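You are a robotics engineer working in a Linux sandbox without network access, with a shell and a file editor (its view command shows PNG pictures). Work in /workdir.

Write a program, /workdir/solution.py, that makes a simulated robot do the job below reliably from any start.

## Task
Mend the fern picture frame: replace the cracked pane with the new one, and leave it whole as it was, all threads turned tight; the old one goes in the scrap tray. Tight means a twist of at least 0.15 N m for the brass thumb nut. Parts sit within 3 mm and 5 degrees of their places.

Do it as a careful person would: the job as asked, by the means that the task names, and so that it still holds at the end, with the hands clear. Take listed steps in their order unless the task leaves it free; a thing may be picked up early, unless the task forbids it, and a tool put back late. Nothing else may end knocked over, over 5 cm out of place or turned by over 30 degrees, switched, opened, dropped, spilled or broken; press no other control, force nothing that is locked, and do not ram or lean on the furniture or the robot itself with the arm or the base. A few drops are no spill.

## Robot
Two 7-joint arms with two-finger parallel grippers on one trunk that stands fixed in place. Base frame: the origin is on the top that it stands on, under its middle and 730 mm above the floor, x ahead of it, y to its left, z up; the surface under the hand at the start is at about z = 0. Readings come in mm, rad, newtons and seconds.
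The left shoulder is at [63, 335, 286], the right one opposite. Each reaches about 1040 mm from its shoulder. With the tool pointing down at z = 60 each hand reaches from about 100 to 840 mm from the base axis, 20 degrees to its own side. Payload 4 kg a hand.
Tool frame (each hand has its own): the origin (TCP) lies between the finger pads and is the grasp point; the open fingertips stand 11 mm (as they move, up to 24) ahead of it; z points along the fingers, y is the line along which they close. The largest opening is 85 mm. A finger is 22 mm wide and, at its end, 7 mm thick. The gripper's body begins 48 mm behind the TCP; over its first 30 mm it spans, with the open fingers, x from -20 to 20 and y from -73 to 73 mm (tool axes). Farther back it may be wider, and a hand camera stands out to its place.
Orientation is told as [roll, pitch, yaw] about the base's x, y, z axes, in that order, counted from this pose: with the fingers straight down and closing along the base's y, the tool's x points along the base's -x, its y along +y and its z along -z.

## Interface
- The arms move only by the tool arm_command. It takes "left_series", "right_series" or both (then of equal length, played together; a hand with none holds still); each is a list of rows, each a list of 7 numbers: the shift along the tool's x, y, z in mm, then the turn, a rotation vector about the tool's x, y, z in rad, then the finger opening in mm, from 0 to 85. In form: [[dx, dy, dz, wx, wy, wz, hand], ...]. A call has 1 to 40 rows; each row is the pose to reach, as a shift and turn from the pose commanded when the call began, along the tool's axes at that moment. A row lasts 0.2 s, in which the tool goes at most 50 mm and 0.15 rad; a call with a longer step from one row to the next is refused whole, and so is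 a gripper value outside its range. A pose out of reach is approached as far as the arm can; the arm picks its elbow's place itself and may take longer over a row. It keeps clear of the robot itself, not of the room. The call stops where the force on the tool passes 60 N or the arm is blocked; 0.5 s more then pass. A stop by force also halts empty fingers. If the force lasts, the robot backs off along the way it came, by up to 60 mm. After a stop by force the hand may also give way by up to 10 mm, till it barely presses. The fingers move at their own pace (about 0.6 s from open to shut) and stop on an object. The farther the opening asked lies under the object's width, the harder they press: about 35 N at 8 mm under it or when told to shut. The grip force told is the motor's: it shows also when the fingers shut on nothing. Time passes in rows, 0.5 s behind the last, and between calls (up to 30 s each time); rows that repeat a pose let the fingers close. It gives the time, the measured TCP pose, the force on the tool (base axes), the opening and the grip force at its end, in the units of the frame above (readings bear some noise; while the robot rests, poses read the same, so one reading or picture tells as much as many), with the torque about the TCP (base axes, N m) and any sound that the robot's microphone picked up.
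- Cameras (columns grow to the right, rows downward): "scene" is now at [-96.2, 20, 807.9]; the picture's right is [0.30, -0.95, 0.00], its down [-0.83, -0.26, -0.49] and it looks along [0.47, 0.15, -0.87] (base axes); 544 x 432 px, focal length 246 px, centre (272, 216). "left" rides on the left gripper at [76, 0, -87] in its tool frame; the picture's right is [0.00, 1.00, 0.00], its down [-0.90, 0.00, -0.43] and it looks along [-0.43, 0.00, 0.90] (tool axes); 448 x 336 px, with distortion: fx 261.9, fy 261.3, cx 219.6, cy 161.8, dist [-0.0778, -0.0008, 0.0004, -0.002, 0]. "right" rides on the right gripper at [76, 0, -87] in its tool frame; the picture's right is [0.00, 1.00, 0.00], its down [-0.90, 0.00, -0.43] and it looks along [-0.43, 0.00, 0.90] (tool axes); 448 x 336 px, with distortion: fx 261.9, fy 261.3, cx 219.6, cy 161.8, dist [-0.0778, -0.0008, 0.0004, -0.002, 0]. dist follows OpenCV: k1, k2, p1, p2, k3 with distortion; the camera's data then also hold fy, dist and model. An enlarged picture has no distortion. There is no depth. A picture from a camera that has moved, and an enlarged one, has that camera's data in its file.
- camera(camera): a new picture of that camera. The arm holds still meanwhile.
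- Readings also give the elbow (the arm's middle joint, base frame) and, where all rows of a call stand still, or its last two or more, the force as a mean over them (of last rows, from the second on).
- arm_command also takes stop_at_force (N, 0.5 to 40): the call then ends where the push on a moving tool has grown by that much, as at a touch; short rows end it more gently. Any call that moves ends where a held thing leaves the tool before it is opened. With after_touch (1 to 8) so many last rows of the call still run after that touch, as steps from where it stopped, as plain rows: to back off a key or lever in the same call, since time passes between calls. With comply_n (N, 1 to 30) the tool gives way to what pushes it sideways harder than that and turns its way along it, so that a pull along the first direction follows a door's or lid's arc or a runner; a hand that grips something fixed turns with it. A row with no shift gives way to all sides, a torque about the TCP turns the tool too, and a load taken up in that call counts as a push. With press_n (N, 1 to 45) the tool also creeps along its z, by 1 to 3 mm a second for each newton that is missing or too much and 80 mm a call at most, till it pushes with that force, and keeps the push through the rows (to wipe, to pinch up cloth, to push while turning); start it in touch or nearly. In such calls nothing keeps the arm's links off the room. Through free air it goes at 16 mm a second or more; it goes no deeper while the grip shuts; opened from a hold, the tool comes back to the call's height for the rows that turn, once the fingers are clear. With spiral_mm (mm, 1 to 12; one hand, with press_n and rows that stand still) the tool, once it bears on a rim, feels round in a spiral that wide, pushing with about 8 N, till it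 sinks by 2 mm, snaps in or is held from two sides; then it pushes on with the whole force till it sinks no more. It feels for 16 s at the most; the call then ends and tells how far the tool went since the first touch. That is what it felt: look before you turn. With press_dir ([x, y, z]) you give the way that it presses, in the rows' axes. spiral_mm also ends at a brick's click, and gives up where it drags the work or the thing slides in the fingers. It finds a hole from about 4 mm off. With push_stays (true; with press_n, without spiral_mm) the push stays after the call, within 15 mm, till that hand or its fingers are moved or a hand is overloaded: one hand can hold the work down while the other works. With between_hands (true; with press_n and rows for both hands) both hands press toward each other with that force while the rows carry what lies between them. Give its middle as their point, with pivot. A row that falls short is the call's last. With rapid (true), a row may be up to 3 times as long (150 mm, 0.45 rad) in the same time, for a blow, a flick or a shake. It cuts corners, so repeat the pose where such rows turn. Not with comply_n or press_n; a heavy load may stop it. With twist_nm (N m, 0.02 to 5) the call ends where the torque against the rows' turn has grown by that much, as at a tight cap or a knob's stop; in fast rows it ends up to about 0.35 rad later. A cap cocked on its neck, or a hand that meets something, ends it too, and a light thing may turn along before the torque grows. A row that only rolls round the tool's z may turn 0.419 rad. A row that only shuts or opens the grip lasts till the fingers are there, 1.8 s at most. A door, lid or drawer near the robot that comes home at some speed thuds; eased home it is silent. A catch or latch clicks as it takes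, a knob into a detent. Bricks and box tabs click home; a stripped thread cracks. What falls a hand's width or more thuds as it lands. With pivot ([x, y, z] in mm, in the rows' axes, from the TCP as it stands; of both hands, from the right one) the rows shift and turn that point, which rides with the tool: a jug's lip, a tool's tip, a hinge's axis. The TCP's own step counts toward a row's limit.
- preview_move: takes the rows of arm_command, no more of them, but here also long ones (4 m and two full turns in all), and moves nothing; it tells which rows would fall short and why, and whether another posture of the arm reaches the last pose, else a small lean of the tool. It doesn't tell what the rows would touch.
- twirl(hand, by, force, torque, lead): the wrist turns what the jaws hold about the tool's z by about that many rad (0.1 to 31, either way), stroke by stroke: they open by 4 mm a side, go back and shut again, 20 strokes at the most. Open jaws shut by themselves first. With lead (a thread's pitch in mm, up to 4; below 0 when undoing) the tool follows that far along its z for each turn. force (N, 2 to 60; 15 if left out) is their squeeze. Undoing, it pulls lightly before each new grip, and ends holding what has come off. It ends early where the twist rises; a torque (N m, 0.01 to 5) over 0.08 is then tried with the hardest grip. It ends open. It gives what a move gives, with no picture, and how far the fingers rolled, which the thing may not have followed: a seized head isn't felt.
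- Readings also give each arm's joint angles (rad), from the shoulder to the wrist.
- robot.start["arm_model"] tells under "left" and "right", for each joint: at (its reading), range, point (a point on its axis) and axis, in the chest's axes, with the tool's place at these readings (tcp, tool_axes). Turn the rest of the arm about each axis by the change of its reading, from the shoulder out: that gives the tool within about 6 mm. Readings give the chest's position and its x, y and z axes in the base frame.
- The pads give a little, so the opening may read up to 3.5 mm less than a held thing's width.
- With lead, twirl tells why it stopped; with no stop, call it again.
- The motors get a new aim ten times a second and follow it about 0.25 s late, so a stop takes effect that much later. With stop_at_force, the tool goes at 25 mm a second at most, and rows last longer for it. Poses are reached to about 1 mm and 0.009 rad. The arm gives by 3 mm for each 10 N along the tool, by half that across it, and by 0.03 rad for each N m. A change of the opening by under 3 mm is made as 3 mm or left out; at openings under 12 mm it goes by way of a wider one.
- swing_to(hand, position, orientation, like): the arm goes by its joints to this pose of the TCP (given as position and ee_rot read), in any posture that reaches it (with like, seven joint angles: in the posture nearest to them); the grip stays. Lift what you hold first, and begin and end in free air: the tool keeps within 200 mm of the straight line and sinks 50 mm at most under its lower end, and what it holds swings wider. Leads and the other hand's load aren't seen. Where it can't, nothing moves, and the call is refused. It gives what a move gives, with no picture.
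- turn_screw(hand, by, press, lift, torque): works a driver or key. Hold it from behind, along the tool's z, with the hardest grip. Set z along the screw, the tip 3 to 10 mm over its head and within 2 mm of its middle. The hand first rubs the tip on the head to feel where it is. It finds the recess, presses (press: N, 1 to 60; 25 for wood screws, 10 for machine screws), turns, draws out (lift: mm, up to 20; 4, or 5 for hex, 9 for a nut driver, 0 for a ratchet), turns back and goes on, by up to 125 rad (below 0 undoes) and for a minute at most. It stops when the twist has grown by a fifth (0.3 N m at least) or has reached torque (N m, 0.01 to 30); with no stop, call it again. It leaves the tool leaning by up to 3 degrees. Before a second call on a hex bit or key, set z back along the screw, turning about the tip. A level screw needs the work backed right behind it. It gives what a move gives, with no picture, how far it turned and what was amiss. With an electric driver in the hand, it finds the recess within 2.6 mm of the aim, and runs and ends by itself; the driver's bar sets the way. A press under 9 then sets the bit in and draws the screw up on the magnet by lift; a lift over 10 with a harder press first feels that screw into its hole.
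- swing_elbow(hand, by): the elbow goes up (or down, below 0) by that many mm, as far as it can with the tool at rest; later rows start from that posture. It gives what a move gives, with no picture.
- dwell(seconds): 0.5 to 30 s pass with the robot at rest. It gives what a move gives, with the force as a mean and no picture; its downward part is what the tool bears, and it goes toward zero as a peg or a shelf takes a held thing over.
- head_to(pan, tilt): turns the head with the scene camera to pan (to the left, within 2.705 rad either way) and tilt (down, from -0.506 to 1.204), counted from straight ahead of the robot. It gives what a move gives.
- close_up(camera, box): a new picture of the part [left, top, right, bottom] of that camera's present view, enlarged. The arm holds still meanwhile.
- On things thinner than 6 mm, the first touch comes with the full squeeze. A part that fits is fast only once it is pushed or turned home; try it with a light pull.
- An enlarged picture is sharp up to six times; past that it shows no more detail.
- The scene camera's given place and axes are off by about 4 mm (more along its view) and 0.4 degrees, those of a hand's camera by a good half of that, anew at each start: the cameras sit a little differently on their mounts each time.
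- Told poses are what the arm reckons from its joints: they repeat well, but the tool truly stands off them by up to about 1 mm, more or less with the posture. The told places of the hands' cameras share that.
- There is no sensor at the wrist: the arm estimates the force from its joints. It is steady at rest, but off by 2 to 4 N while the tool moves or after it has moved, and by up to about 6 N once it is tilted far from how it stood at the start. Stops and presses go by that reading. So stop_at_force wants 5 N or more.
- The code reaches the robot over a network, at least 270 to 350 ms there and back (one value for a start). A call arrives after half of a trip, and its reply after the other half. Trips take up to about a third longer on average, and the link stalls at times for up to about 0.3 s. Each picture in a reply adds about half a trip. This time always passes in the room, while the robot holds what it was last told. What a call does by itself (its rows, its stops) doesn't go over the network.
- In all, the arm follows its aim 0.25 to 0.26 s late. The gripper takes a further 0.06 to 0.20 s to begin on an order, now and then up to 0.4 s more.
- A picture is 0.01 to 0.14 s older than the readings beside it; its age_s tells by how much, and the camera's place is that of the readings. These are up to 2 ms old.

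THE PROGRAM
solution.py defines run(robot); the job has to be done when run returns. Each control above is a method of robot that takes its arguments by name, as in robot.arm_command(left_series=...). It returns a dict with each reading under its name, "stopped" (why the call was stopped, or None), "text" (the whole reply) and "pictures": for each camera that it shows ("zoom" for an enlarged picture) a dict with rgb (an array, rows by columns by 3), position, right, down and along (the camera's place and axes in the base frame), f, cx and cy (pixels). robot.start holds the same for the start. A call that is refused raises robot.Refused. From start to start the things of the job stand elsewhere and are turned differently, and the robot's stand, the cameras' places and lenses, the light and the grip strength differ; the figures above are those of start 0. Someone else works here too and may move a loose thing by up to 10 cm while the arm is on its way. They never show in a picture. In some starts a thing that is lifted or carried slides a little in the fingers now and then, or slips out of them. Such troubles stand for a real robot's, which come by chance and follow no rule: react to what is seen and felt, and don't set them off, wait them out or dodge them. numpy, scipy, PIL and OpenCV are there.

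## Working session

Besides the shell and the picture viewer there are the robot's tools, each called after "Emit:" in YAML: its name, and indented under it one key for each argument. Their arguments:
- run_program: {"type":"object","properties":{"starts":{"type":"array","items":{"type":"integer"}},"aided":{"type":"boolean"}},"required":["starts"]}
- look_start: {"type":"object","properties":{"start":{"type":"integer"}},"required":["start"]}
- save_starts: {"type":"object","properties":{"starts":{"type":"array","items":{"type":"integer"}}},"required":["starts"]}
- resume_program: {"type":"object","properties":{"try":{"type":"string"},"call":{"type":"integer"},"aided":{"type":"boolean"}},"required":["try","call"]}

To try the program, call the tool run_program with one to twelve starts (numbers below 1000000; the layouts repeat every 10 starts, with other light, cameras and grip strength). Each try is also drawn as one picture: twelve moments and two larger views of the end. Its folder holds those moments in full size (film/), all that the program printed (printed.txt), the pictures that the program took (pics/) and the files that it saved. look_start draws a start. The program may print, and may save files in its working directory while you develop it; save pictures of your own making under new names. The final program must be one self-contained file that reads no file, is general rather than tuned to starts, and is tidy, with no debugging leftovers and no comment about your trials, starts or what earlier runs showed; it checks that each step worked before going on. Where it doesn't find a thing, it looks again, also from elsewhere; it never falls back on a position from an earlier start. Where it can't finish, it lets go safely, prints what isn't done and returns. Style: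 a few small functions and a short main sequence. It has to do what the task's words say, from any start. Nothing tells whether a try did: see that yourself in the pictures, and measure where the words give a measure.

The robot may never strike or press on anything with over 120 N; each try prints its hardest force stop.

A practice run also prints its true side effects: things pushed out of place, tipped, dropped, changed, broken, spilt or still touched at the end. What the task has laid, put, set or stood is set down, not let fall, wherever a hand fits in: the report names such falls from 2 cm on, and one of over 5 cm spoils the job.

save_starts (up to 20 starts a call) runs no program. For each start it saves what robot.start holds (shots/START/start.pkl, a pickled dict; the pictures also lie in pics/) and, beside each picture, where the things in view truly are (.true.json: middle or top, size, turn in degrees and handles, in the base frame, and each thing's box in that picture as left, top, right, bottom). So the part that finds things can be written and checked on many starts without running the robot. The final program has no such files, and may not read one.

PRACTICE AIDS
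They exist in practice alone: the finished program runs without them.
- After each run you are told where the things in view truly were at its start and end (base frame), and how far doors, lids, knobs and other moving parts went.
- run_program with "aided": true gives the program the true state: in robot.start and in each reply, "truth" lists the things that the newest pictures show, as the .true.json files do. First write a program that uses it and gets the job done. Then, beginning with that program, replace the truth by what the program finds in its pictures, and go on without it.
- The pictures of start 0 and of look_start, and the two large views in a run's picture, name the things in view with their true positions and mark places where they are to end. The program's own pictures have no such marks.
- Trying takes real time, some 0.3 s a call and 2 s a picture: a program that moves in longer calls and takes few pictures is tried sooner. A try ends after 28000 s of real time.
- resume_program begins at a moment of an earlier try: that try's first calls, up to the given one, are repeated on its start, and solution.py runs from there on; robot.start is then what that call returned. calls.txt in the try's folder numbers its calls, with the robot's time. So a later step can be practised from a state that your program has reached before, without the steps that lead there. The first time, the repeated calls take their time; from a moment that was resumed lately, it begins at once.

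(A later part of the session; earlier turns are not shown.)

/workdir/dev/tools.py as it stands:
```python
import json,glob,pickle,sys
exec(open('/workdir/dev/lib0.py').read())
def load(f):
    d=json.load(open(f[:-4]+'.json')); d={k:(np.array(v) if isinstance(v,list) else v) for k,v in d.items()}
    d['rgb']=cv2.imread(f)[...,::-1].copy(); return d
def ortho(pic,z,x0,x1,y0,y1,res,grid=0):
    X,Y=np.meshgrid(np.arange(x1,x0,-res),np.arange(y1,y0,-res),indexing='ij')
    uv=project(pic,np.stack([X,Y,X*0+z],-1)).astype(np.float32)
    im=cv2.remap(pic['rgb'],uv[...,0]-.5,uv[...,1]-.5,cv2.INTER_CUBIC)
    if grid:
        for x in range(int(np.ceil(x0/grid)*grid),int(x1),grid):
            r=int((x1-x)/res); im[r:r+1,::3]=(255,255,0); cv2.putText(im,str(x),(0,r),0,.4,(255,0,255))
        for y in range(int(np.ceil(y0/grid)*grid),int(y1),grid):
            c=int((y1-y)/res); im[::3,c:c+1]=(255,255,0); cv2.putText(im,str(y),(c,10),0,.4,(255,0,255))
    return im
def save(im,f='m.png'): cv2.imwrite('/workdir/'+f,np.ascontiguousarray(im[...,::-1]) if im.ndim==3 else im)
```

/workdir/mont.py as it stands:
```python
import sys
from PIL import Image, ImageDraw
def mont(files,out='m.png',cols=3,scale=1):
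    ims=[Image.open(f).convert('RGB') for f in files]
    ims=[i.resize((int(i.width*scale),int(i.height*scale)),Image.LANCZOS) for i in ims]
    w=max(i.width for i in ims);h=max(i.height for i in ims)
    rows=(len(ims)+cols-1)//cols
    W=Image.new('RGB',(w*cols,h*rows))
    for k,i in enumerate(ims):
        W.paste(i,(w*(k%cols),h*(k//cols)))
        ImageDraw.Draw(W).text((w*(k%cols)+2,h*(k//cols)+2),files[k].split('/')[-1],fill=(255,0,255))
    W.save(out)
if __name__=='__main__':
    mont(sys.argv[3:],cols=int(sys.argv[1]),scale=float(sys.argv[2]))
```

```bash
cd /workdir; ls; ls dev src runs; cat src/a_base.py src/b_vision.py
```

```text
dev
m.png
mont.py
pics
runs
shots
solution.py
src
start0
tab.py
dev:
e1.py
e2.py
e3.py
e4.py
lay.py
lib0.py
room.py
t1.py
t2.py
t3.py
tools.py

runs:
002_start5
003_start0
004_start0
005_start0
006_start0
007_start10
007_start11
007_start12
007_start13
007_start14
007_start15
007_start16
007_start17
007_start18
007_start19

src:
a_base.py
b_vision.py
c_arm.py
d_plan.py
"""Replace the cracked pane of a stand-off picture frame.

Lengths are in mm and angles in rad. Poses are 4 x 4 matrices in the base frame. A thing's pose
lies under its middle, with x along its long side and z up.
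"""
from itertools import product

import cv2
import numpy as np
from numpy.linalg import inv, norm
from scipy import ndimage
from scipy.spatial.transform import Rotation


class Unfinished(Exception):
    """A step could not be done."""


# ---------------------------------------------------------------- poses

def shift(x=0.0, y=0.0, z=0.0):
    pose = np.eye(4)
    pose[:3, 3] = x, y, z
    return pose


def turn(axis, angle):
    i, j = {"x": (1, 2), "y": (2, 0), "z": (0, 1)}[axis]
    pose = np.eye(4)
    pose[i, i] = pose[j, j] = np.cos(angle)
    pose[j, i], pose[i, j] = np.sin(angle), -np.sin(angle)
    return pose


def as_step(pose):
    """Shift and rotation vector of a pose."""
    return np.r_[pose[:3, 3], Rotation.from_matrix(pose[:3, :3]).as_rotvec()]


def from_step(step):
    pose = shift(*step[:3])
    pose[:3, :3] = Rotation.from_rotvec(step[3:]).as_matrix()
    return pose


def line(start, end, count):
    """Evenly spaced poses after start, up to end."""
    step = as_step(inv(start) @ end)
    return [start @ from_step(step * k / count) for k in range(1, count + 1)]


def carry(pose, points):
    return np.asarray(points, float) @ pose[:3, :3].T + pose[:3, 3]


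def yaw_of(pose):
    return np.arctan2(pose[1, 0], pose[0, 0])


def flat(x, y, yaw, z=0.0):
    return shift(x, y, z) @ turn("z", yaw)


def raised(pose, by):
    return shift(z=by) @ pose


def apart(a, b):
    """Distance of two poses, seen from above."""
    return norm(a[:2, 3] - b[:2, 3])


def corners(half_x, half_y, z=0.0):
    return np.array([(i * half_x, j * half_y, z) for i, j in ((1, 1), (1, -1), (-1, -1), (-1, 1))])


# ---------------------------------------------------------------- the parts

SIZES = {"frame": (105, 80, 98), "pane": (105, 80, 68), "tray": (130, 105, 30),
         "rim": (105, 80, 12), "nut": (12, 12, 15)}  # half length, half width, height
STUDS = corners(88, 63)
BLOCK_TOP, PANE_SEAT, RIM_SEAT, NUT_SEAT, STUD_TIP = 64, 67, 71, 83, 91
DOWN = turn("x", np.pi)  # fingers down, the camera toward the pose's x


# ---------------------------------------------------------------- seeing

def project(picture, points):
    rays = np.asarray(points, float) - picture["position"]
    scale = picture["f"] / np.maximum(rays @ picture["along"], 1.0)
    return np.stack([picture["cx"] + scale * (rays @ picture["right"]),
                     picture["cy"] + scale * (rays @ picture["down"])], -1)


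def colours(picture, points):
    """The colours (0 to 1) at a grid of points; black outside the picture."""
    pixels = (project(picture, points) - 0.5).astype(np.float32)
    return cv2.remap(picture["rgb"].astype(np.float32) / 255, pixels, None, cv2.INTER_LINEAR)


def materials(rgb):
    hue, saturation, value = cv2.split(cv2.cvtColor(rgb, cv2.COLOR_RGB2HSV))
    mat = (hue > 90) & (hue < 175) & (saturation > 0.13)
    return {"mat": mat,
            "oak": (hue > 22) & (hue < 50) & (saturation > 0.33) & (value > 0.3),
            "felt": ((hue < 14) | (hue > 340)) & (saturation > 0.25),
            "grey": ~mat & (saturation < 0.22) & (value > 0.08) & (value < 0.7)}


def grid(x_range, y_range, z, cell):
    x, y = np.meshgrid(np.arange(*x_range, cell), np.arange(*y_range, cell), indexing="ij")
    return np.stack([x, y, np.full(x.shape, z)], -1).astype(float)


def spot(picture, material, z, outer, inner=(0, 0), cell=4):
    """Rough pose of a rectangle (or ring) of a material with mat around it, and how well it fits."""
    points = grid((-100, 660), (-600, 900), z, cell)
    seen = materials(colours(picture, points))
    inside, around = seen[material].astype(np.float32), seen["mat"].astype(np.float32)
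    patch = grid((-48 * cell, 49 * cell), (-48 * cell, 49 * cell), 0, cell)
    fits = []
    for yaw in np.radians(np.arange(0, 180, 3)):
        local = np.abs(carry(turn("z", -yaw), patch)[..., :2])
        beyond = (local - outer).max(-1)
        body = (beyond < 0) & ((local - inner).max(-1) >= 0)
        border = (beyond < 20) & ~body
        score = (cv2.filter2D(inside, -1, body / body.sum() - border / border.sum())
                 + 0.3 * cv2.filter2D(around, -1, border / border.sum()))
        fits.append((score.max(), flat(*points.reshape(-1, 3)[score.argmax(), :2], yaw)))
    return max(fits, key=lambda fit: fit[0])


def outline(half_x, half_y, z, trim):
    """Points along a rectangle, trim short of its corners, each with its outward normal."""
    return np.array(
        [(t, s * half_y, z, 0, s, 0) for s in (1, -1) for t in np.arange(trim - half_x, half_x - trim, 3)]
        + [(s * half_x, t, z, s, 0, 0) for s in (1, -1) for t in np.arange(trim - half_y, half_y - trim, 3)],
        float)


def fading(level):
    return -5 * ndimage.gaussian_filter1d(level, 2, order=1)


def ridge(level):
    return -25 * ndimage.gaussian_filter1d(level - level.mean(), 2, order=2)


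# Per thing: its edges, the depth of the wall under them, and what marks an edge in a row of colours.
RIM_EDGES = (np.vstack([outline(105, 80, 12, 28), outline(77, 52, 12, 8) * (1, 1, 1, -1, -1, 1)]), 12,
             lambda rgb: fading(rgb @ (2, -1, -1)))
TRAY_EDGES = (outline(130, 105, 30, 25), 30, lambda rgb: fading(rgb @ (2, -4, 2) / (rgb.sum(-1) + 0.1)))
PANE_EDGES = (outline(104.6, 79.6, 3.8, 6), 0, lambda rgb: ridge(rgb.mean(-1)))


def edge_offsets(picture, model, pose, width):
    """How far each edge point lies off its edge in the picture, how clear that is, and whether in view."""
    edges, wall, response = model
    points, normals = edges[:, None, :3], edges[:, None, 3:]
    facing = np.sum((carry(inv(pose), picture["position"]) - points) * normals, -1, keepdims=True) > 0
    across = points + np.linspace(-width, width, 41)[:, None] * normals
    strength, visible = 0, True
    for level in (across, across - facing * (0, 0, wall)):
        rgb = np.mean([colours(picture, carry(pose, level + t * np.cross(normals, (0, 0, 1))))
                       for t in (-1, 0, 1)], 0)
        strength = strength + ndimage.zoom(response(rgb), (1, 5)) / 2
        visible = visible & (rgb.sum(-1).min(1) > 0)
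    return np.linspace(-width, width, strength.shape[1])[strength.argmax(1)], strength.max(1), visible


def fit(picture, model, pose, reach=12.0, free=(0, 1, 2, 5)):
    """Move a pose along its free axes till the model's edges lie on the picture's; tells what share do."""
    points, normals, free = model[0][:, :3], model[0][:, 3:], list(free)
    for width in (reach, reach / 2, 3.0, 3.0):
        found, strength, visible = edge_offsets(picture, model, pose, max(width, 3.0))
        clear = visible & (strength > 0.07)
        planes = np.cross(np.cross(normals, (0, 0, 1)), points - carry(inv(pose), picture["position"]))
        planes /= np.sum(planes * normals, 1)[:, None]
        slopes = np.hstack([planes, np.cross(points, planes) / 100])[:, free]
        step, miss = np.zeros(6), found
        for scale in np.geomspace(width, width / 8, 10):
            weighted = slopes.T * clear / (1 + (miss / scale) ** 2) ** 2
            step[free] = np.linalg.solve(weighted @ slopes + 1e-3 * np.eye(len(free)), weighted @ found)
            miss = found - slopes @ step[free]
        pose = pose @ from_step(step / (1, 1, 1, 100, 100, 100))
    return pose, np.sum(clear & (np.abs(miss) < 0.8)) / max(visible.sum(), len(points) / 4)
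```

```bash
cd /workdir; cat src/c_arm.py src/d_plan.py; cat dev/t3.py dev/lay.py
```

```text
# ---------------------------------------------------------------- the arms

class Arm:
    """One arm with its hand camera. Keeps the commanded pose, since rows count from it."""

    def __init__(self, robot, name):
        self.robot, self.name, self.side = robot, name, 1 if name == "left" else -1
        self.reply = robot.start
        self.shoulder = np.array([60, 330 * self.side, 286])
        self.aim, self.opening = self.pose, 85
        self.lens, self.lens_pose = robot.start["pictures"][name], self.pose

    def read(self, reading):
        return np.array(self.reply[f"{self.name}_{reading}"], float)

    @property
    def pose(self):
        pose = shift(*self.read("position"))
        pose[:3, :3] = Rotation.from_euler("xyz", self.read("ee_rot")).as_matrix()
        return pose @ turn("y", np.pi)

    def above(self, point, z, twist=0.0):
        """Fingers down over a point, the wrist twisted that far from the middle of its range."""
        x, y = point[:2] - self.shoulder[:2]
        return flat(*point[:2], np.arctan2(y, x) + twist, z) @ DOWN

    def posture(self, pose, flipped=False):
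        """Joint angles that reach a pose with the elbow up and the wrist bent one way or the other."""
        upper, fore, hand = 421, 314, 310
        wrist = carry(pose, (0, 0, -hand)) - self.shoulder
        heading = np.arctan2(wrist[1], wrist[0])
        elbow = np.arccos(np.clip((wrist @ wrist - upper ** 2 - fore ** 2) / (2 * upper * fore), -1, 1))
        lean = np.arctan2(norm(wrist[:2]), wrist[2]) - np.arctan2(fore * np.sin(elbow), upper + fore * np.cos(elbow))
        rest = turn("y", -lean - elbow) @ turn("z", -heading) @ pose
        way = -1 if flipped else 1
        return np.array([-self.side * heading, lean, 0, elbow,
                         self.side * np.arctan2(way * rest[1, 2], way * rest[0, 2]),
                         way * np.arccos(np.clip(rest[2, 2], -1, 1)),
                         self.side * np.arctan2(-way * rest[2, 1], way * rest[2, 0])])

    def slack(self, pose, flipped=False):
        """How far the joints stay from their limits and from a straight wrist, in 1/100 rad."""
        q = np.abs(self.posture(pose, flipped))
        return 100 * min(2.5 - q[3], q[3] - 0.25, 2.9 - q[4], 2.0 - q[5], q[5] - 0.15, 2.8 - q[6])

    def swing(self, target, flipped=False):
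        angles = Rotation.from_matrix((target @ turn("y", np.pi))[:3, :3]).as_euler("xyz")
        self.reply = self.robot.swing_to(hand=self.name, position=target[:3, 3].tolist(),
                                         orientation=angles.tolist(), like=self.posture(target, flipped).tolist())
        self.aim = self.pose if self.reply["stopped"] else target

    def play(self, rows, **guards):
        """Run rows as they are; tells whether they ran without a stop."""
        rows = np.array(rows, float)
        self.reply = self.robot.arm_command(**{f"{self.name}_series": rows.tolist()}, **guards)
        self.aim, self.opening = self.aim @ from_step(rows[-1, :6]), rows[-1, 6]
        ran = not self.reply["stopped"] and "out of reach" not in self.reply["text"]
        if not ran or "press_n" in guards:
            self.aim = self.pose
        return ran

    def follow(self, poses, openings, **guards):
        openings = np.broadcast_to(openings, len(poses))
        return self.play([[*as_step(inv(self.aim) @ pose), opening] for pose, opening in zip(poses, openings)],
                         **guards)

    def move(self, target, opening=None, stride=40, **guards):
        """Go straight to a pose, stride mm a row."""
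        step = as_step(inv(self.aim) @ target)
        count = min(40, 1 + int(max(norm(step[:3]), 300 * norm(step[3:])) / stride))
        return self.follow(line(self.aim, target, count), self.opening if opening is None else opening, **guards)

    def rise(self, by, **how):
        return self.move(raised(self.aim, by), **how)

    def grip(self, opening):
        """Drive the fingers; tells where they stopped."""
        self.move(self.aim, opening)
        return self.read("grip_width")

    def look(self, point=None, zoom=1.0):
        """A picture without distortion, enlarged about a point."""
        seen_as = None if point is None else carry(self.lens_pose @ inv(self.pose), point)
        return close_up(self.robot, self.name, self.lens, seen_as, zoom)


def close_up(robot, camera, view, point, zoom):
    size = np.array(view["rgb"].shape[1::-1])
    half = size / zoom / 2
    middle = np.clip(size / 2 if point is None else project(view, point), half, size - half)
    box = np.r_[middle - half, middle + half].round().astype(int).tolist()
    return robot.close_up(camera=camera, box=box)["pictures"]["zoom"]


# ---------------------------------------------------------------- planning

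# Balls (x, y, z, radius, in the tool's frame) that cover the hand and wrist.
HAND = np.array([(0, s * y, z, r) for s in (1, -1) for y, z, r in ((24, 5, 14), (38, -35, 20), (50, -72, 21))]
                + [(0, 0, -100, 44), (0, 0, -150, 42), (0, 0, -200, 40), (0, 0, -250, 42), (0, 0, -310, 56),
                   (-38, 0, -112, 24), (68, 0, -102, 28), (50, 22, -168, 32), (50, -22, -168, 32)], float)
COLUMNS = np.array([(60, 330, 64), (60, -330, 64), (0, 0, 60)], float)  # the robot's own: x, y, radius
ROOM = 15       # the clearance that is wanted everywhere
STROKE = 4.1    # how far the wrist turns a nut in one go
LEAN_FRAME, LEAN_BLOCK, LEAN_TRAY = np.radians([5, 18, 40])  # how far a pane is inclined at each place


def box_distance(points, pose, size):
    beyond = np.abs(carry(inv(flat(*pose[:2, 3], yaw_of(pose))), points)) - size
    return norm(np.maximum(beyond, 0), axis=-1) + np.minimum(beyond.max(-1), 0)


class Bench:
    """Where the job's things lie. Whatever else hides the mat counts as a tall obstacle."""
    CELL = 4
    FLOOR = grid((-100, 660), (-600, 900), 0, CELL)

    def __init__(self):
        self.things = {}
        self.free = np.zeros(self.FLOOR.shape[:2], bool)
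        self.to_obstacle = np.zeros(self.free.shape)

    def chart(self, picture):
        """Add the mat that a picture shows, and what the known things hide of it."""
        free = ndimage.binary_opening(materials(colours(picture, self.FLOOR))["mat"]).astype(np.uint8)
        eye = picture["position"]
        for name, pose in self.things.items():
            half_x, half_y, height = SIZES[name.split()[0]]
            box = carry(flat(*pose[:2, 3], yaw_of(pose)),
                        np.vstack([corners(half_x + 12, half_y + 12, z) for z in (0, height)]))
            shadow = eye + (box - eye) * eye[2] / (eye[2] - box[:, 2:])
            cells = ((shadow - self.FLOOR[0, 0])[:, 1::-1] / self.CELL).round().astype(np.int32)
            cv2.fillConvexPoly(free, cv2.convexHull(cells), 1)
        self.free |= free > 0
        blocked = ndimage.binary_opening(~self.free, iterations=2)
        self.to_obstacle = self.CELL * ndimage.distance_transform_edt(~blocked)

    def room(self, points, radius=0.0, **changed):
        """The least clearance of balls at these points. Changed things lie elsewhere, or with None nowhere."""
        cells = ((points - self.FLOOR[0, 0])[:, :2] / self.CELL).T
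        gaps = [ndimage.map_coordinates(self.to_obstacle, cells, order=1),
                (norm(points[:, None, :2] - COLUMNS[:, :2], axis=-1) - COLUMNS[:, 2]).min(1)]
        gaps += [box_distance(points, pose, SIZES[name.split()[0]])
                 for name, pose in {**self.things, **changed}.items() if pose is not None]
        return np.min(np.array(gaps) - radius)

    def ease(self, arm, poses, flipped=False, **changed):
        """The least clearance or joint slack of an arm over these poses."""
        return min(min(arm.slack(pose, flipped), self.room(carry(pose, HAND[:, :3]), HAND[:, 3], **changed))
                   for pose in poses)


def nut_arm(bench, arms, frame, stud):
    """The arm that turns the nut on this stud most easily: (ease, arm)."""
    twists = np.linspace(-STROKE, STROKE, 7) / 2
    return max(((bench.ease(arm, [arm.above(carry(frame, stud), 108, twist) for twist in twists], frame=None), arm)
                for arm in arms), key=lambda option: option[0])


def from_right(pose):
    """The same thing's pose on the mat, with x pointing to the robot's left."""
    return flat(*pose[:2, 3], yaw_of(pose) % np.pi)


def inclined(pane, hinge, z, lean):
    """The pose of a pane that rests at height z on a line hinge mm along it, its gripped end raised."""
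    return pane @ shift(hinge, 0, z) @ turn("y", lean) @ shift(-hinge)


def edge_grips(depth):
    """The tool's poses, in a pane's frame, that pinch its short edge with that much of the fingers."""
    for slant, camera in product(np.radians([0, 10, -10, 20, -20, 30, -30, 40, -40]), (1, -1)):
        yield slant, (shift(depth - 105, 0, 2) @ turn("z", slant) @ shift(-24)
                      @ turn("y", np.pi / 2) @ turn("z", camera * np.pi / 2))


def level_way(start, end, lean, z, count=5):
    """A pane's poses between two places, with its gripped edge at height z."""
    a, b = carry(start, (-105, 0, 0)), carry(end, (-105, 0, 0))
    swing = (yaw_of(end) - yaw_of(start) + np.pi / 2) % (2 * np.pi) - np.pi / 2
    return [flat(*(a + (b - a) * s)[:2], yaw_of(start) + swing * s, z) @ turn("y", lean) @ shift(105)
            for s in np.linspace(0, 1, count)]


def new_pane_way(pane, frame):
    start = inclined(from_right(pane), 70, BLOCK_TOP, LEAN_BLOCK)
    end = inclined(from_right(frame), 88, PANE_SEAT, LEAN_FRAME)
    return [start, *level_way(start, end, LEAN_BLOCK, 185), end]


def old_pane_way(frame, tray):
    start = inclined(from_right(frame), 88, PANE_SEAT, LEAN_FRAME)
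    end = inclined(from_right(tray) @ turn("z", np.pi) @ shift(13), 105, 4, LEAN_TRAY)
    return [start, *level_way(start, end, np.radians(55), 310, 7), end]


def pane_grip(bench, arm, way, depth, frame, first):
    """The easiest way to hold a pane from its first pose to its last: (ease, grip, flipped)."""
    options = []
    for (slant, grip), flipped in product(edge_grips(depth), (False, True)):
        ease = min(arm.slack(pose @ grip, flipped) for pose in way)
        if ease > 0:
            low = raised(way[0] @ grip, 85 - (way[0] @ grip)[2, 3])
            last = {"frame": None} if first == "pane" else {"frame": frame, "tray": None}
            ease = min(ease, bench.ease(arm, [low, low @ shift(z=-45)], flipped, **{"frame": frame, first: None}),
                       bench.ease(arm, [way[-1] @ grip, way[-1] @ grip @ shift(z=-45)], flipped, **last))
        options.append((min(ease, 2 * ROOM) - 10 * abs(slant), grip, flipped))
    return max(options, key=lambda option: option[0])


def work_ease(bench, left, right, frame, enough):
    """How easily the frame slides to this pose and is mended there. Gives up once it is under enough."""
    border = outline(105, 80, 30, 0)[::6, :3]
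    border = np.vstack([border, corners(105, 80, 30)])
    now, pane, tray = (bench.things[name] for name in ("frame", "pane", "tray"))
    tests = [lambda: bench.room(carry(frame, border), frame=None)]
    tests += [lambda stud=stud: nut_arm(bench, (left, right), frame, stud)[0] for stud in STUDS]
    tests += [lambda: ROOM + min(bench.room(carry(pose, border), frame=None) for pose in line(now, frame, 5)),
              lambda: box_distance(carry(from_right(tray), (185, 0, 30)), frame, SIZES["frame"]),
              lambda: pane_grip(bench, right, new_pane_way(pane, frame), 28, frame, "pane")[0],
              lambda: pane_grip(bench, right, old_pane_way(frame, tray), 22, frame, "frame")[0]]
    ease = np.inf
    for test in tests:
        ease = min(ease, test())
        if ease < enough:
            break
    return ease


def work_place(bench, left, right):
    """The nearest pose of the frame at which the hands have room for every step."""
    frame = bench.things["frame"]
    changes = sorted(product(range(-150, 151, 15), range(-150, 151, 15), range(-50, 51, 10)),
                     key=lambda change: norm(np.multiply(change, (1, 1, 1.5))))
    for enough in (ROOM, ROOM / 2, 0):
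        for x, y, degrees in changes:
            pose = shift(x, y) @ frame @ turn("z", np.radians(degrees))
            if work_ease(bench, left, right, pose, enough) >= enough:
                return pose
    raise Unfinished("there is no room to work on the frame")
exec(open('dev/tools.py').read()); exec(open('dev/lay.py').read())
exec(''.join(open(f).read() for f in sorted(glob.glob('src/[a-d]_*.py'))))
class Rb: start=pickle.load(open('shots/0/start.pkl','rb'))
left,right=Arm(Rb,'left'),Arm(Rb,'right')
def bench_of(s):
    b=Bench()
    for n,l in zip(('frame','pane','tray'),LAY[s%10]): b.things[n]=flat(l[0],l[1],np.radians(l[2]))
    F=[load(f) for f in sorted(glob.glob(f'runs/007_start{s}/pics/*zoom.png'))]
    b.chart(load(sorted(glob.glob(f'runs/007_start{s}/pics/*scene.png'))[1])); b.chart(F[-2])
    return b
if __name__=='__main__':
  for s in range(10,20):
    b=bench_of(s); t=time.time()
    try: W=work_place(b,left,right)
    except Unfinished: print(s,'none',time.time()-t); continue
    f=b.things['frame']
    g1=pane_grip(b,right,new_pane_way(b.things['pane'],W),28,W,'pane'); g2=pane_grip(b,right,old_pane_way(W,b.things['tray']),22,W,'frame')
    d=lambda g:(round(g[0]),round(np.degrees(np.arctan2(g[1][1,2],g[1][0,2]))),round(g[1][1,0]),g[2])
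    print(s,W[:2,3],round(np.degrees(yaw_of(W))),'move',(W-f)[:2,3],round(np.degrees(yaw_of(W)-yaw_of(f))),'ease %.0f'%work_ease(b,left,right,W,-99),[(round(e),a.name[0]) for e,a in(nut_arm(b,(left,right),W,st) for st in STUDS)],d(g1),d(g2),'%.1fs'%(time.time()-t))
# true layouts: frame, pane, tray (x, y, yaw of long side)
LAY={0:((329,172,69),(239,457,76),(319,-119,98)),1:((291,217,63),(312,544,87),(334,-97,63)),2:((253,218,69),(286,538,85),(331,-53,89)),
3:((331,185,114),(221,462,93),(308,-119,102)),4:((200,172,76),(281,525,119),(321,-101,90)),5:((192,193,92),(271,465,105),(287,-112,72)),
6:((196,20,81),(235,339,82),(285,-275,92)),7:((231,278,112),(281,627,113),(306,-23,110)),8:((279,266,61),(302,625,120),(312,-39,97)),9:((183,-13,76),(280,277,68),(315,-300,109))}
```

```bash
cd /workdir; cat dev/lib0.py; cat dev/e4.py; cat dev/tools.py; cat dev/t1.py
```

```text
import numpy as np, cv2, time, warnings
warnings.simplefilter('ignore')
from scipy.spatial.transform import Rotation as Rot
np.set_printoptions(precision=2,suppress=True,linewidth=160)
DOWN=np.diag([-1.,1,-1]); Z=np.array([0,0,1.])
def rz(a): return Rot.from_euler('z',a).as_matrix()
def ry(a): return Rot.from_euler('y',a).as_matrix()
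def rx(a): return Rot.from_euler('x',a).as_matrix()
def V(*a): return np.array(a,float)
def side(heading,cam=1,tilt=0):
    z=V(np.cos(tilt),0,-np.sin(tilt)); x=V(0,cam,0)
    return rz(heading)@np.column_stack([x,np.cross(z,x),z])
class Bot:
    def __init__(s,robot):
        s.robot=robot; s.last=dict(robot.start); s.grip={h:min(85,s.last[h+'_grip_width']) if s.last[h+'_finger_force']<5 else 0 for h in('left','right')}
        s.aim={h:s.pose(h) for h in('left','right')}
    def call(s,name,quiet=False,**k):
        r=getattr(s.robot,name)(**k); s.last.update(r)
        if not quiet:
            h=k.get('hand') or ('left' if 'left_series' in k else 'right')
            extra=[l for l in r['text'].split('\n') if not l.startswith(('left_','right_','chest','head','time','left joints allow','right joints allow'))]
            print(name,h,{a:b for a,b in k.items() if 'series' not in a and a not in('hand','position','orientation','like')},'t',r.get('time'),*[s.last[h+'_'+q] for q in('position','ee_rot','ft_force','torque','grip_width','finger_force','joint angles')],r['stopped'],extra)
        return r
    def pose(s,h):
        return np.array(s.last[h+'_position']),Rot.from_euler('xyz',s.last[h+'_ee_rot']).as_matrix()@DOWN
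    def rows(s,h,p,R,g,step,turn):
        p0,R0=s.aim[h]
        d=np.zeros(3) if p is None else R0.T@(np.array(p)-p0)
        w=np.zeros(3) if R is None else Rot.from_matrix(R0.T@R).as_rotvec()
        n=int(min(40,max(1,np.ceil(np.linalg.norm(d)/step),np.ceil(np.linalg.norm(w)/turn))))
        return [[*map(float,d*k/n),*map(float,w*k/n),float(g)] for k in range(1,n+1)]
    def move(s,h,p=None,R=None,g=None,step=40,turn=.13,hold=0,**k):
        if g is not None: s.grip[h]=g
        rows=s.rows(h,p,R,s.grip[h],step,turn); rows=(rows+[rows[-1]]*hold)[:40]
        return s.play(h,rows,**k)
    def play(s,h,rows,**k):
        rows=[[float(a) for a in r] for r in rows]
        r=s.call('arm_command',**{h+'_series':rows},**k); s.grip[h]=rows[-1][6]
        p0,R0=s.aim[h]
        s.aim[h]=s.pose(h) if r['stopped'] or 'press_n' in k or 'comply_n' in k else (p0+R0@rows[-1][:3],R0@Rot.from_rotvec(rows[-1][3:6]).as_matrix())
        return r
    def shift(s,h,d,**k): return s.move(h,s.aim[h][0]+np.array(d),**k)
    def swing(s,h,p,R,like=None):
        s.aim[h]=(np.array(p,float),R)
        k={} if like is None else {'like':[float(a) for a in like]}
        return s.call('swing_to',hand=h,position=[float(a) for a in p],orientation=[float(a) for a in Rot.from_matrix(R@DOWN).as_euler('xyz')],**k)
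    def pic(s,c): return s.call('camera',quiet=True,camera=c)['pictures'][c]
    def zoom(s,c,box): return s.call('close_up',quiet=True,camera=c,box=[int(b) for b in box])['pictures']['zoom']
    def zoom_at(s,c,pic,P,z=6):
        u,v=project(pic,P); H,W=pic['rgb'].shape[:2]; w,h=W/z/2,H/z/2
        u=np.clip(u,w,W-w); v=np.clip(v,h,H-h)
        return s.zoom(c,[u-w,v-h,u+w,v+h])
def project(pic,P):
    d=np.asarray(P,float)-pic['position']; z=d@pic['along']; x=d@pic['right']/z; y=d@pic['down']/z
    if 'dist' in pic:
        k=pic['dist']; r=x*x+y*y; f=1+k[0]*r+k[1]*r*r
        x,y=x*f+2*k[2]*x*y+k[3]*(r+2*x*x),y*f+k[2]*(r+2*y*y)+2*k[3]*x*y
    return np.stack([pic['cx']+pic['f']*x,pic['cy']+pic.get('fy',pic['f'])*y],-1)
def truth(r,name): return [t for t in r['truth'] if t['name']==name]
SIDE={'left':1,'right':-1}
def posture(h,p,R,flip=False):
    s=SIDE[h]; w=p-310*R[:,2]-V(60,330*s,286)
    az=np.arctan2(w[1],w[0]); d=np.linalg.norm(w)
    el=np.arccos(np.clip((d*d-421**2-314**2)/(2*421*314),-1,1))
    sh=np.arctan2(np.hypot(w[0],w[1]),w[2])-np.arctan2(314*np.sin(el),421+314*np.cos(el))
    a,b,c=Rot.from_matrix((rz(az)@ry(sh+el)).T@R@rz(np.pi)).as_euler('ZYZ')
    if flip: a,b,c=a-np.pi*np.sign(a),-b,c-np.pi*np.sign(c)
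    return V(-s*az,sh,0,el,s*a,b,s*c)
def sw(b,h,p,R,flip=False): return b.swing(h,p,R,posture(h,p,R,flip))
def settle(b,h,p,R):
    for k in range(3):
        if np.linalg.norm(b.pose(h)[0]-p)<.4: break
        b.move(h,p,R,hold=1)
def run(robot):
    b=Bot(robot)
    print(b.call('head_to',pan=.25,tilt=1.15)['pictures'].keys())
    sw(b,'left',V(60,680,400),rz(-np.pi/2)@DOWN)
    sw(b,'right',V(380,-300,400),rz(np.pi)@DOWN)
    p=b.pic('scene')
    T={t['name']:t for t in b.last['truth']}
    for y in (-250,100,450): b.zoom_at('scene',p,V(280,y,0),2.3)
    for n,z in (('fern picture',80),('new pane',66),('scrap tray',20)):
        if n in T: b.zoom_at('scene',p,V(*T[n]['centre'][:2],z),4.5)
    c=V(*T['new pane']['centre'])
    sw(b,'left',V(c[0]+90,c[1],300),rz(np.pi)@DOWN)
    p=b.pic('left'); b.zoom_at('left',p,c,1.6)
    A=rz(np.radians(T['new pane']['yaw']+90))
    b.zoom_at('left',p,c+A@V(63,88,0),6)
import json,glob,pickle,sys
exec(open('/workdir/dev/lib0.py').read())
def load(f):
    d=json.load(open(f[:-4]+'.json')); d={k:(np.array(v) if isinstance(v,list) else v) for k,v in d.items()}
    d['rgb']=cv2.imread(f)[...,::-1].copy(); return d
def ortho(pic,z,x0,x1,y0,y1,res,grid=0):
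    X,Y=np.meshgrid(np.arange(x1,x0,-res),np.arange(y1,y0,-res),indexing='ij')
    uv=project(pic,np.stack([X,Y,X*0+z],-1)).astype(np.float32)
    im=cv2.remap(pic['rgb'],uv[...,0]-.5,uv[...,1]-.5,cv2.INTER_CUBIC)
    if grid:
        for x in range(int(np.ceil(x0/grid)*grid),int(x1),grid):
            r=int((x1-x)/res); im[r:r+1,::3]=(255,255,0); cv2.putText(im,str(x),(0,r),0,.4,(255,0,255))
        for y in range(int(np.ceil(y0/grid)*grid),int(y1),grid):
            c=int((y1-y)/res); im[::3,c:c+1]=(255,255,0); cv2.putText(im,str(y),(c,10),0,.4,(255,0,255))
    return im
def save(im,f='m.png'): cv2.imwrite('/workdir/'+f,np.ascontiguousarray(im[...,::-1]) if im.ndim==3 else im)
exec(open('dev/tools.py').read()); exec(open('dev/lay.py').read())
exec(open('src/a_base.py').read()+open('src/b_vision.py').read())
def e(T,l): return np.round([T[0,3]-l[0],T[1,3]-l[1],T[2,3],np.degrees(yaw_of(T))-l[2]],1)
for s in range(10,20):
    F=[load(f) for f in sorted(glob.glob(f'runs/007_start{s}/pics/*zoom.png'))]
    sc=load(sorted(glob.glob(f'runs/007_start{s}/pics/*scene.png'))[1]); L=LAY[s%10]
    t=time.time()
    q,T=spot(sc,'oak',80,(105,80),(76,51)); T2,g=fit(F[3],RIM_EDGES,raised(T,71)); T3,g3=fit(F[3],RIM_EDGES,T2,4,range(6))
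    print(s,'frame %.2f'%q,e(T,L[0]),'%.2f'%g,e(T2,L[0]),'%.2f'%g3,as_step(inv(T2)@T3)*[1,1,1,57,57,57])
    q,T=spot(sc,'felt',64,(70,45)); q2,Th=spot(F[-2],'felt',64,(70,45)); T2,g=fit(F[-2],PANE_EDGES,raised(Th,64)); T3,g3=fit(F[-2],PANE_EDGES,T2,4,range(6))
    print('   pane %.2f'%q,e(T,L[1]),'%.2f %.2f'%(q2,g),e(T2,L[1]),'%.2f'%g3,as_step(inv(T2)@T3)*[1,1,1,57,57,57])
    q,T=spot(sc,'grey',15,(135,110)); T2,g=fit(F[5] if len(F)==8 else F[0],TRAY_EDGES,T)
    print('   tray %.2f'%q,e(T,L[2]),'%.2f'%g,e(T2,L[2]),'%.1fs'%(time.time()-t))
```

View /workdir/start0/pics/000_scene.png

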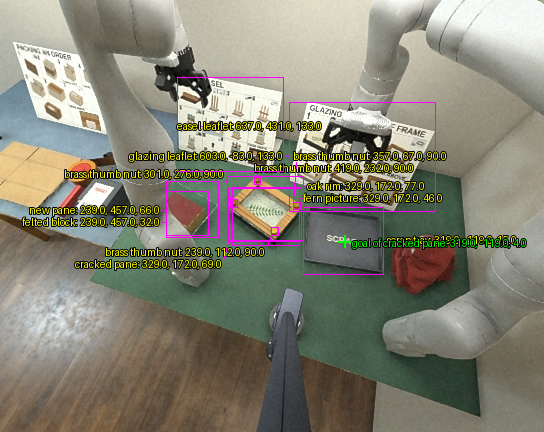

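```bash
cd /workdir; ls runs/007_start10/pics; python mont.py 4 0.8 $(for s in 10 11 12 13 14 15 16 17 18 19; do ls runs/007_start$s/pics/*scene.png | sed -n 2p; done); cat runs/007_start10/pics/*zoom.json | head -40
```

```text
000_left.json
000_left.png
000_right.json
000_right.png
000_scene.json
000_scene.png
006_scene.json
006_scene.png
007_zoom.json
007_zoom.png
008_zoom.json
008_zoom.png
009_zoom.json
009_zoom.png
010_zoom.json
010_zoom.png
011_zoom.json
011_zoom.png
012_zoom.json
012_zoom.png
015_left.json
015_left.png
016_zoom.json
016_zoom.png
017_zoom.json
017_zoom.png
{"position": [-101.7, 14.7, 801.8], "right": [0.2456, -0.9694, 0.0], "down": [-0.8843, -0.2241, -0.4095], "along": [0.397, 0.1006, -0.9123], "f": 571.6, "cx": 39.0, "cy": 183.9, "age_s": 0.036}{"position": [-101.7, 14.7, 801.8], "right": [0.2456, -0.9694, 0.0], "down": [-0.8843, -0.2241, -0.4095], "along": [0.397, 0.1006, -0.9123], "f": 571.6, "cx": 266.3, "cy": 234.4, "age_s": 0.026}{"position": [-101.7, 14.7, 801.8], "right": [0.2456, -0.9694, 0.0], "down": [-0.8843, -0.2241, -0.4095], "along": [0.397, 0.1006, -0.9123], "f": 571.6, "cx": 475.1, "cy": 282.6, "age_s": 0.039}{"position": [-101.7, 14.7, 801.8], "right": [0.2456, -0.9694, 0.0], "down": [-0.8843, -0.2241, -0.4095], "along": [0.397, 0.1006, -0.9123], "f": 1119.6, "cx": 337.2, "cy": 377.9, "age_s": 0.028}{"position": [-101.7, 14.7, 801.8], "right": [0.2456, -0.9694, 0.0], "down": [-0.8843, -0.2241, -0.4095], "along": [0.397, 0.1006, -0.9123], "f": 1119.6, "cx": 728.3, "cy": 346.4, "age_s": 0.045}{"position": [-101.7, 14.7, 801.8], "right": [0.2456, -0.9694, 0.0], "down": [-0.8843, -0.2241, -0.4095], "along": [0.397, 0.1006, -0.9123], "f": 1119.6, "cx": -27.0, "cy": 247.5, "age_s": 0.045}{"position": [404.8, 456.8, 387.1], "right": [-0.0041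, -1.0, -0.0009], "down": [-0.9014, 0.0033, 0.4331], "along": [-0.4331, 0.0026, -0.9014], "f": 397.3, "cx": 222.3, "cy": 154.7, "age_s": 0.022}{"position": [404.8, 456.8, 387.0], "right": [-0.0041, -1.0, -0.001], "down": [-0.9013, 0.0032, 0.4332], "along": [-0.4332, 0.0026, -0.9013], "f": 1516.1, "cx": 552.7, "cy": 465.2, "age_s": 0.031}
```

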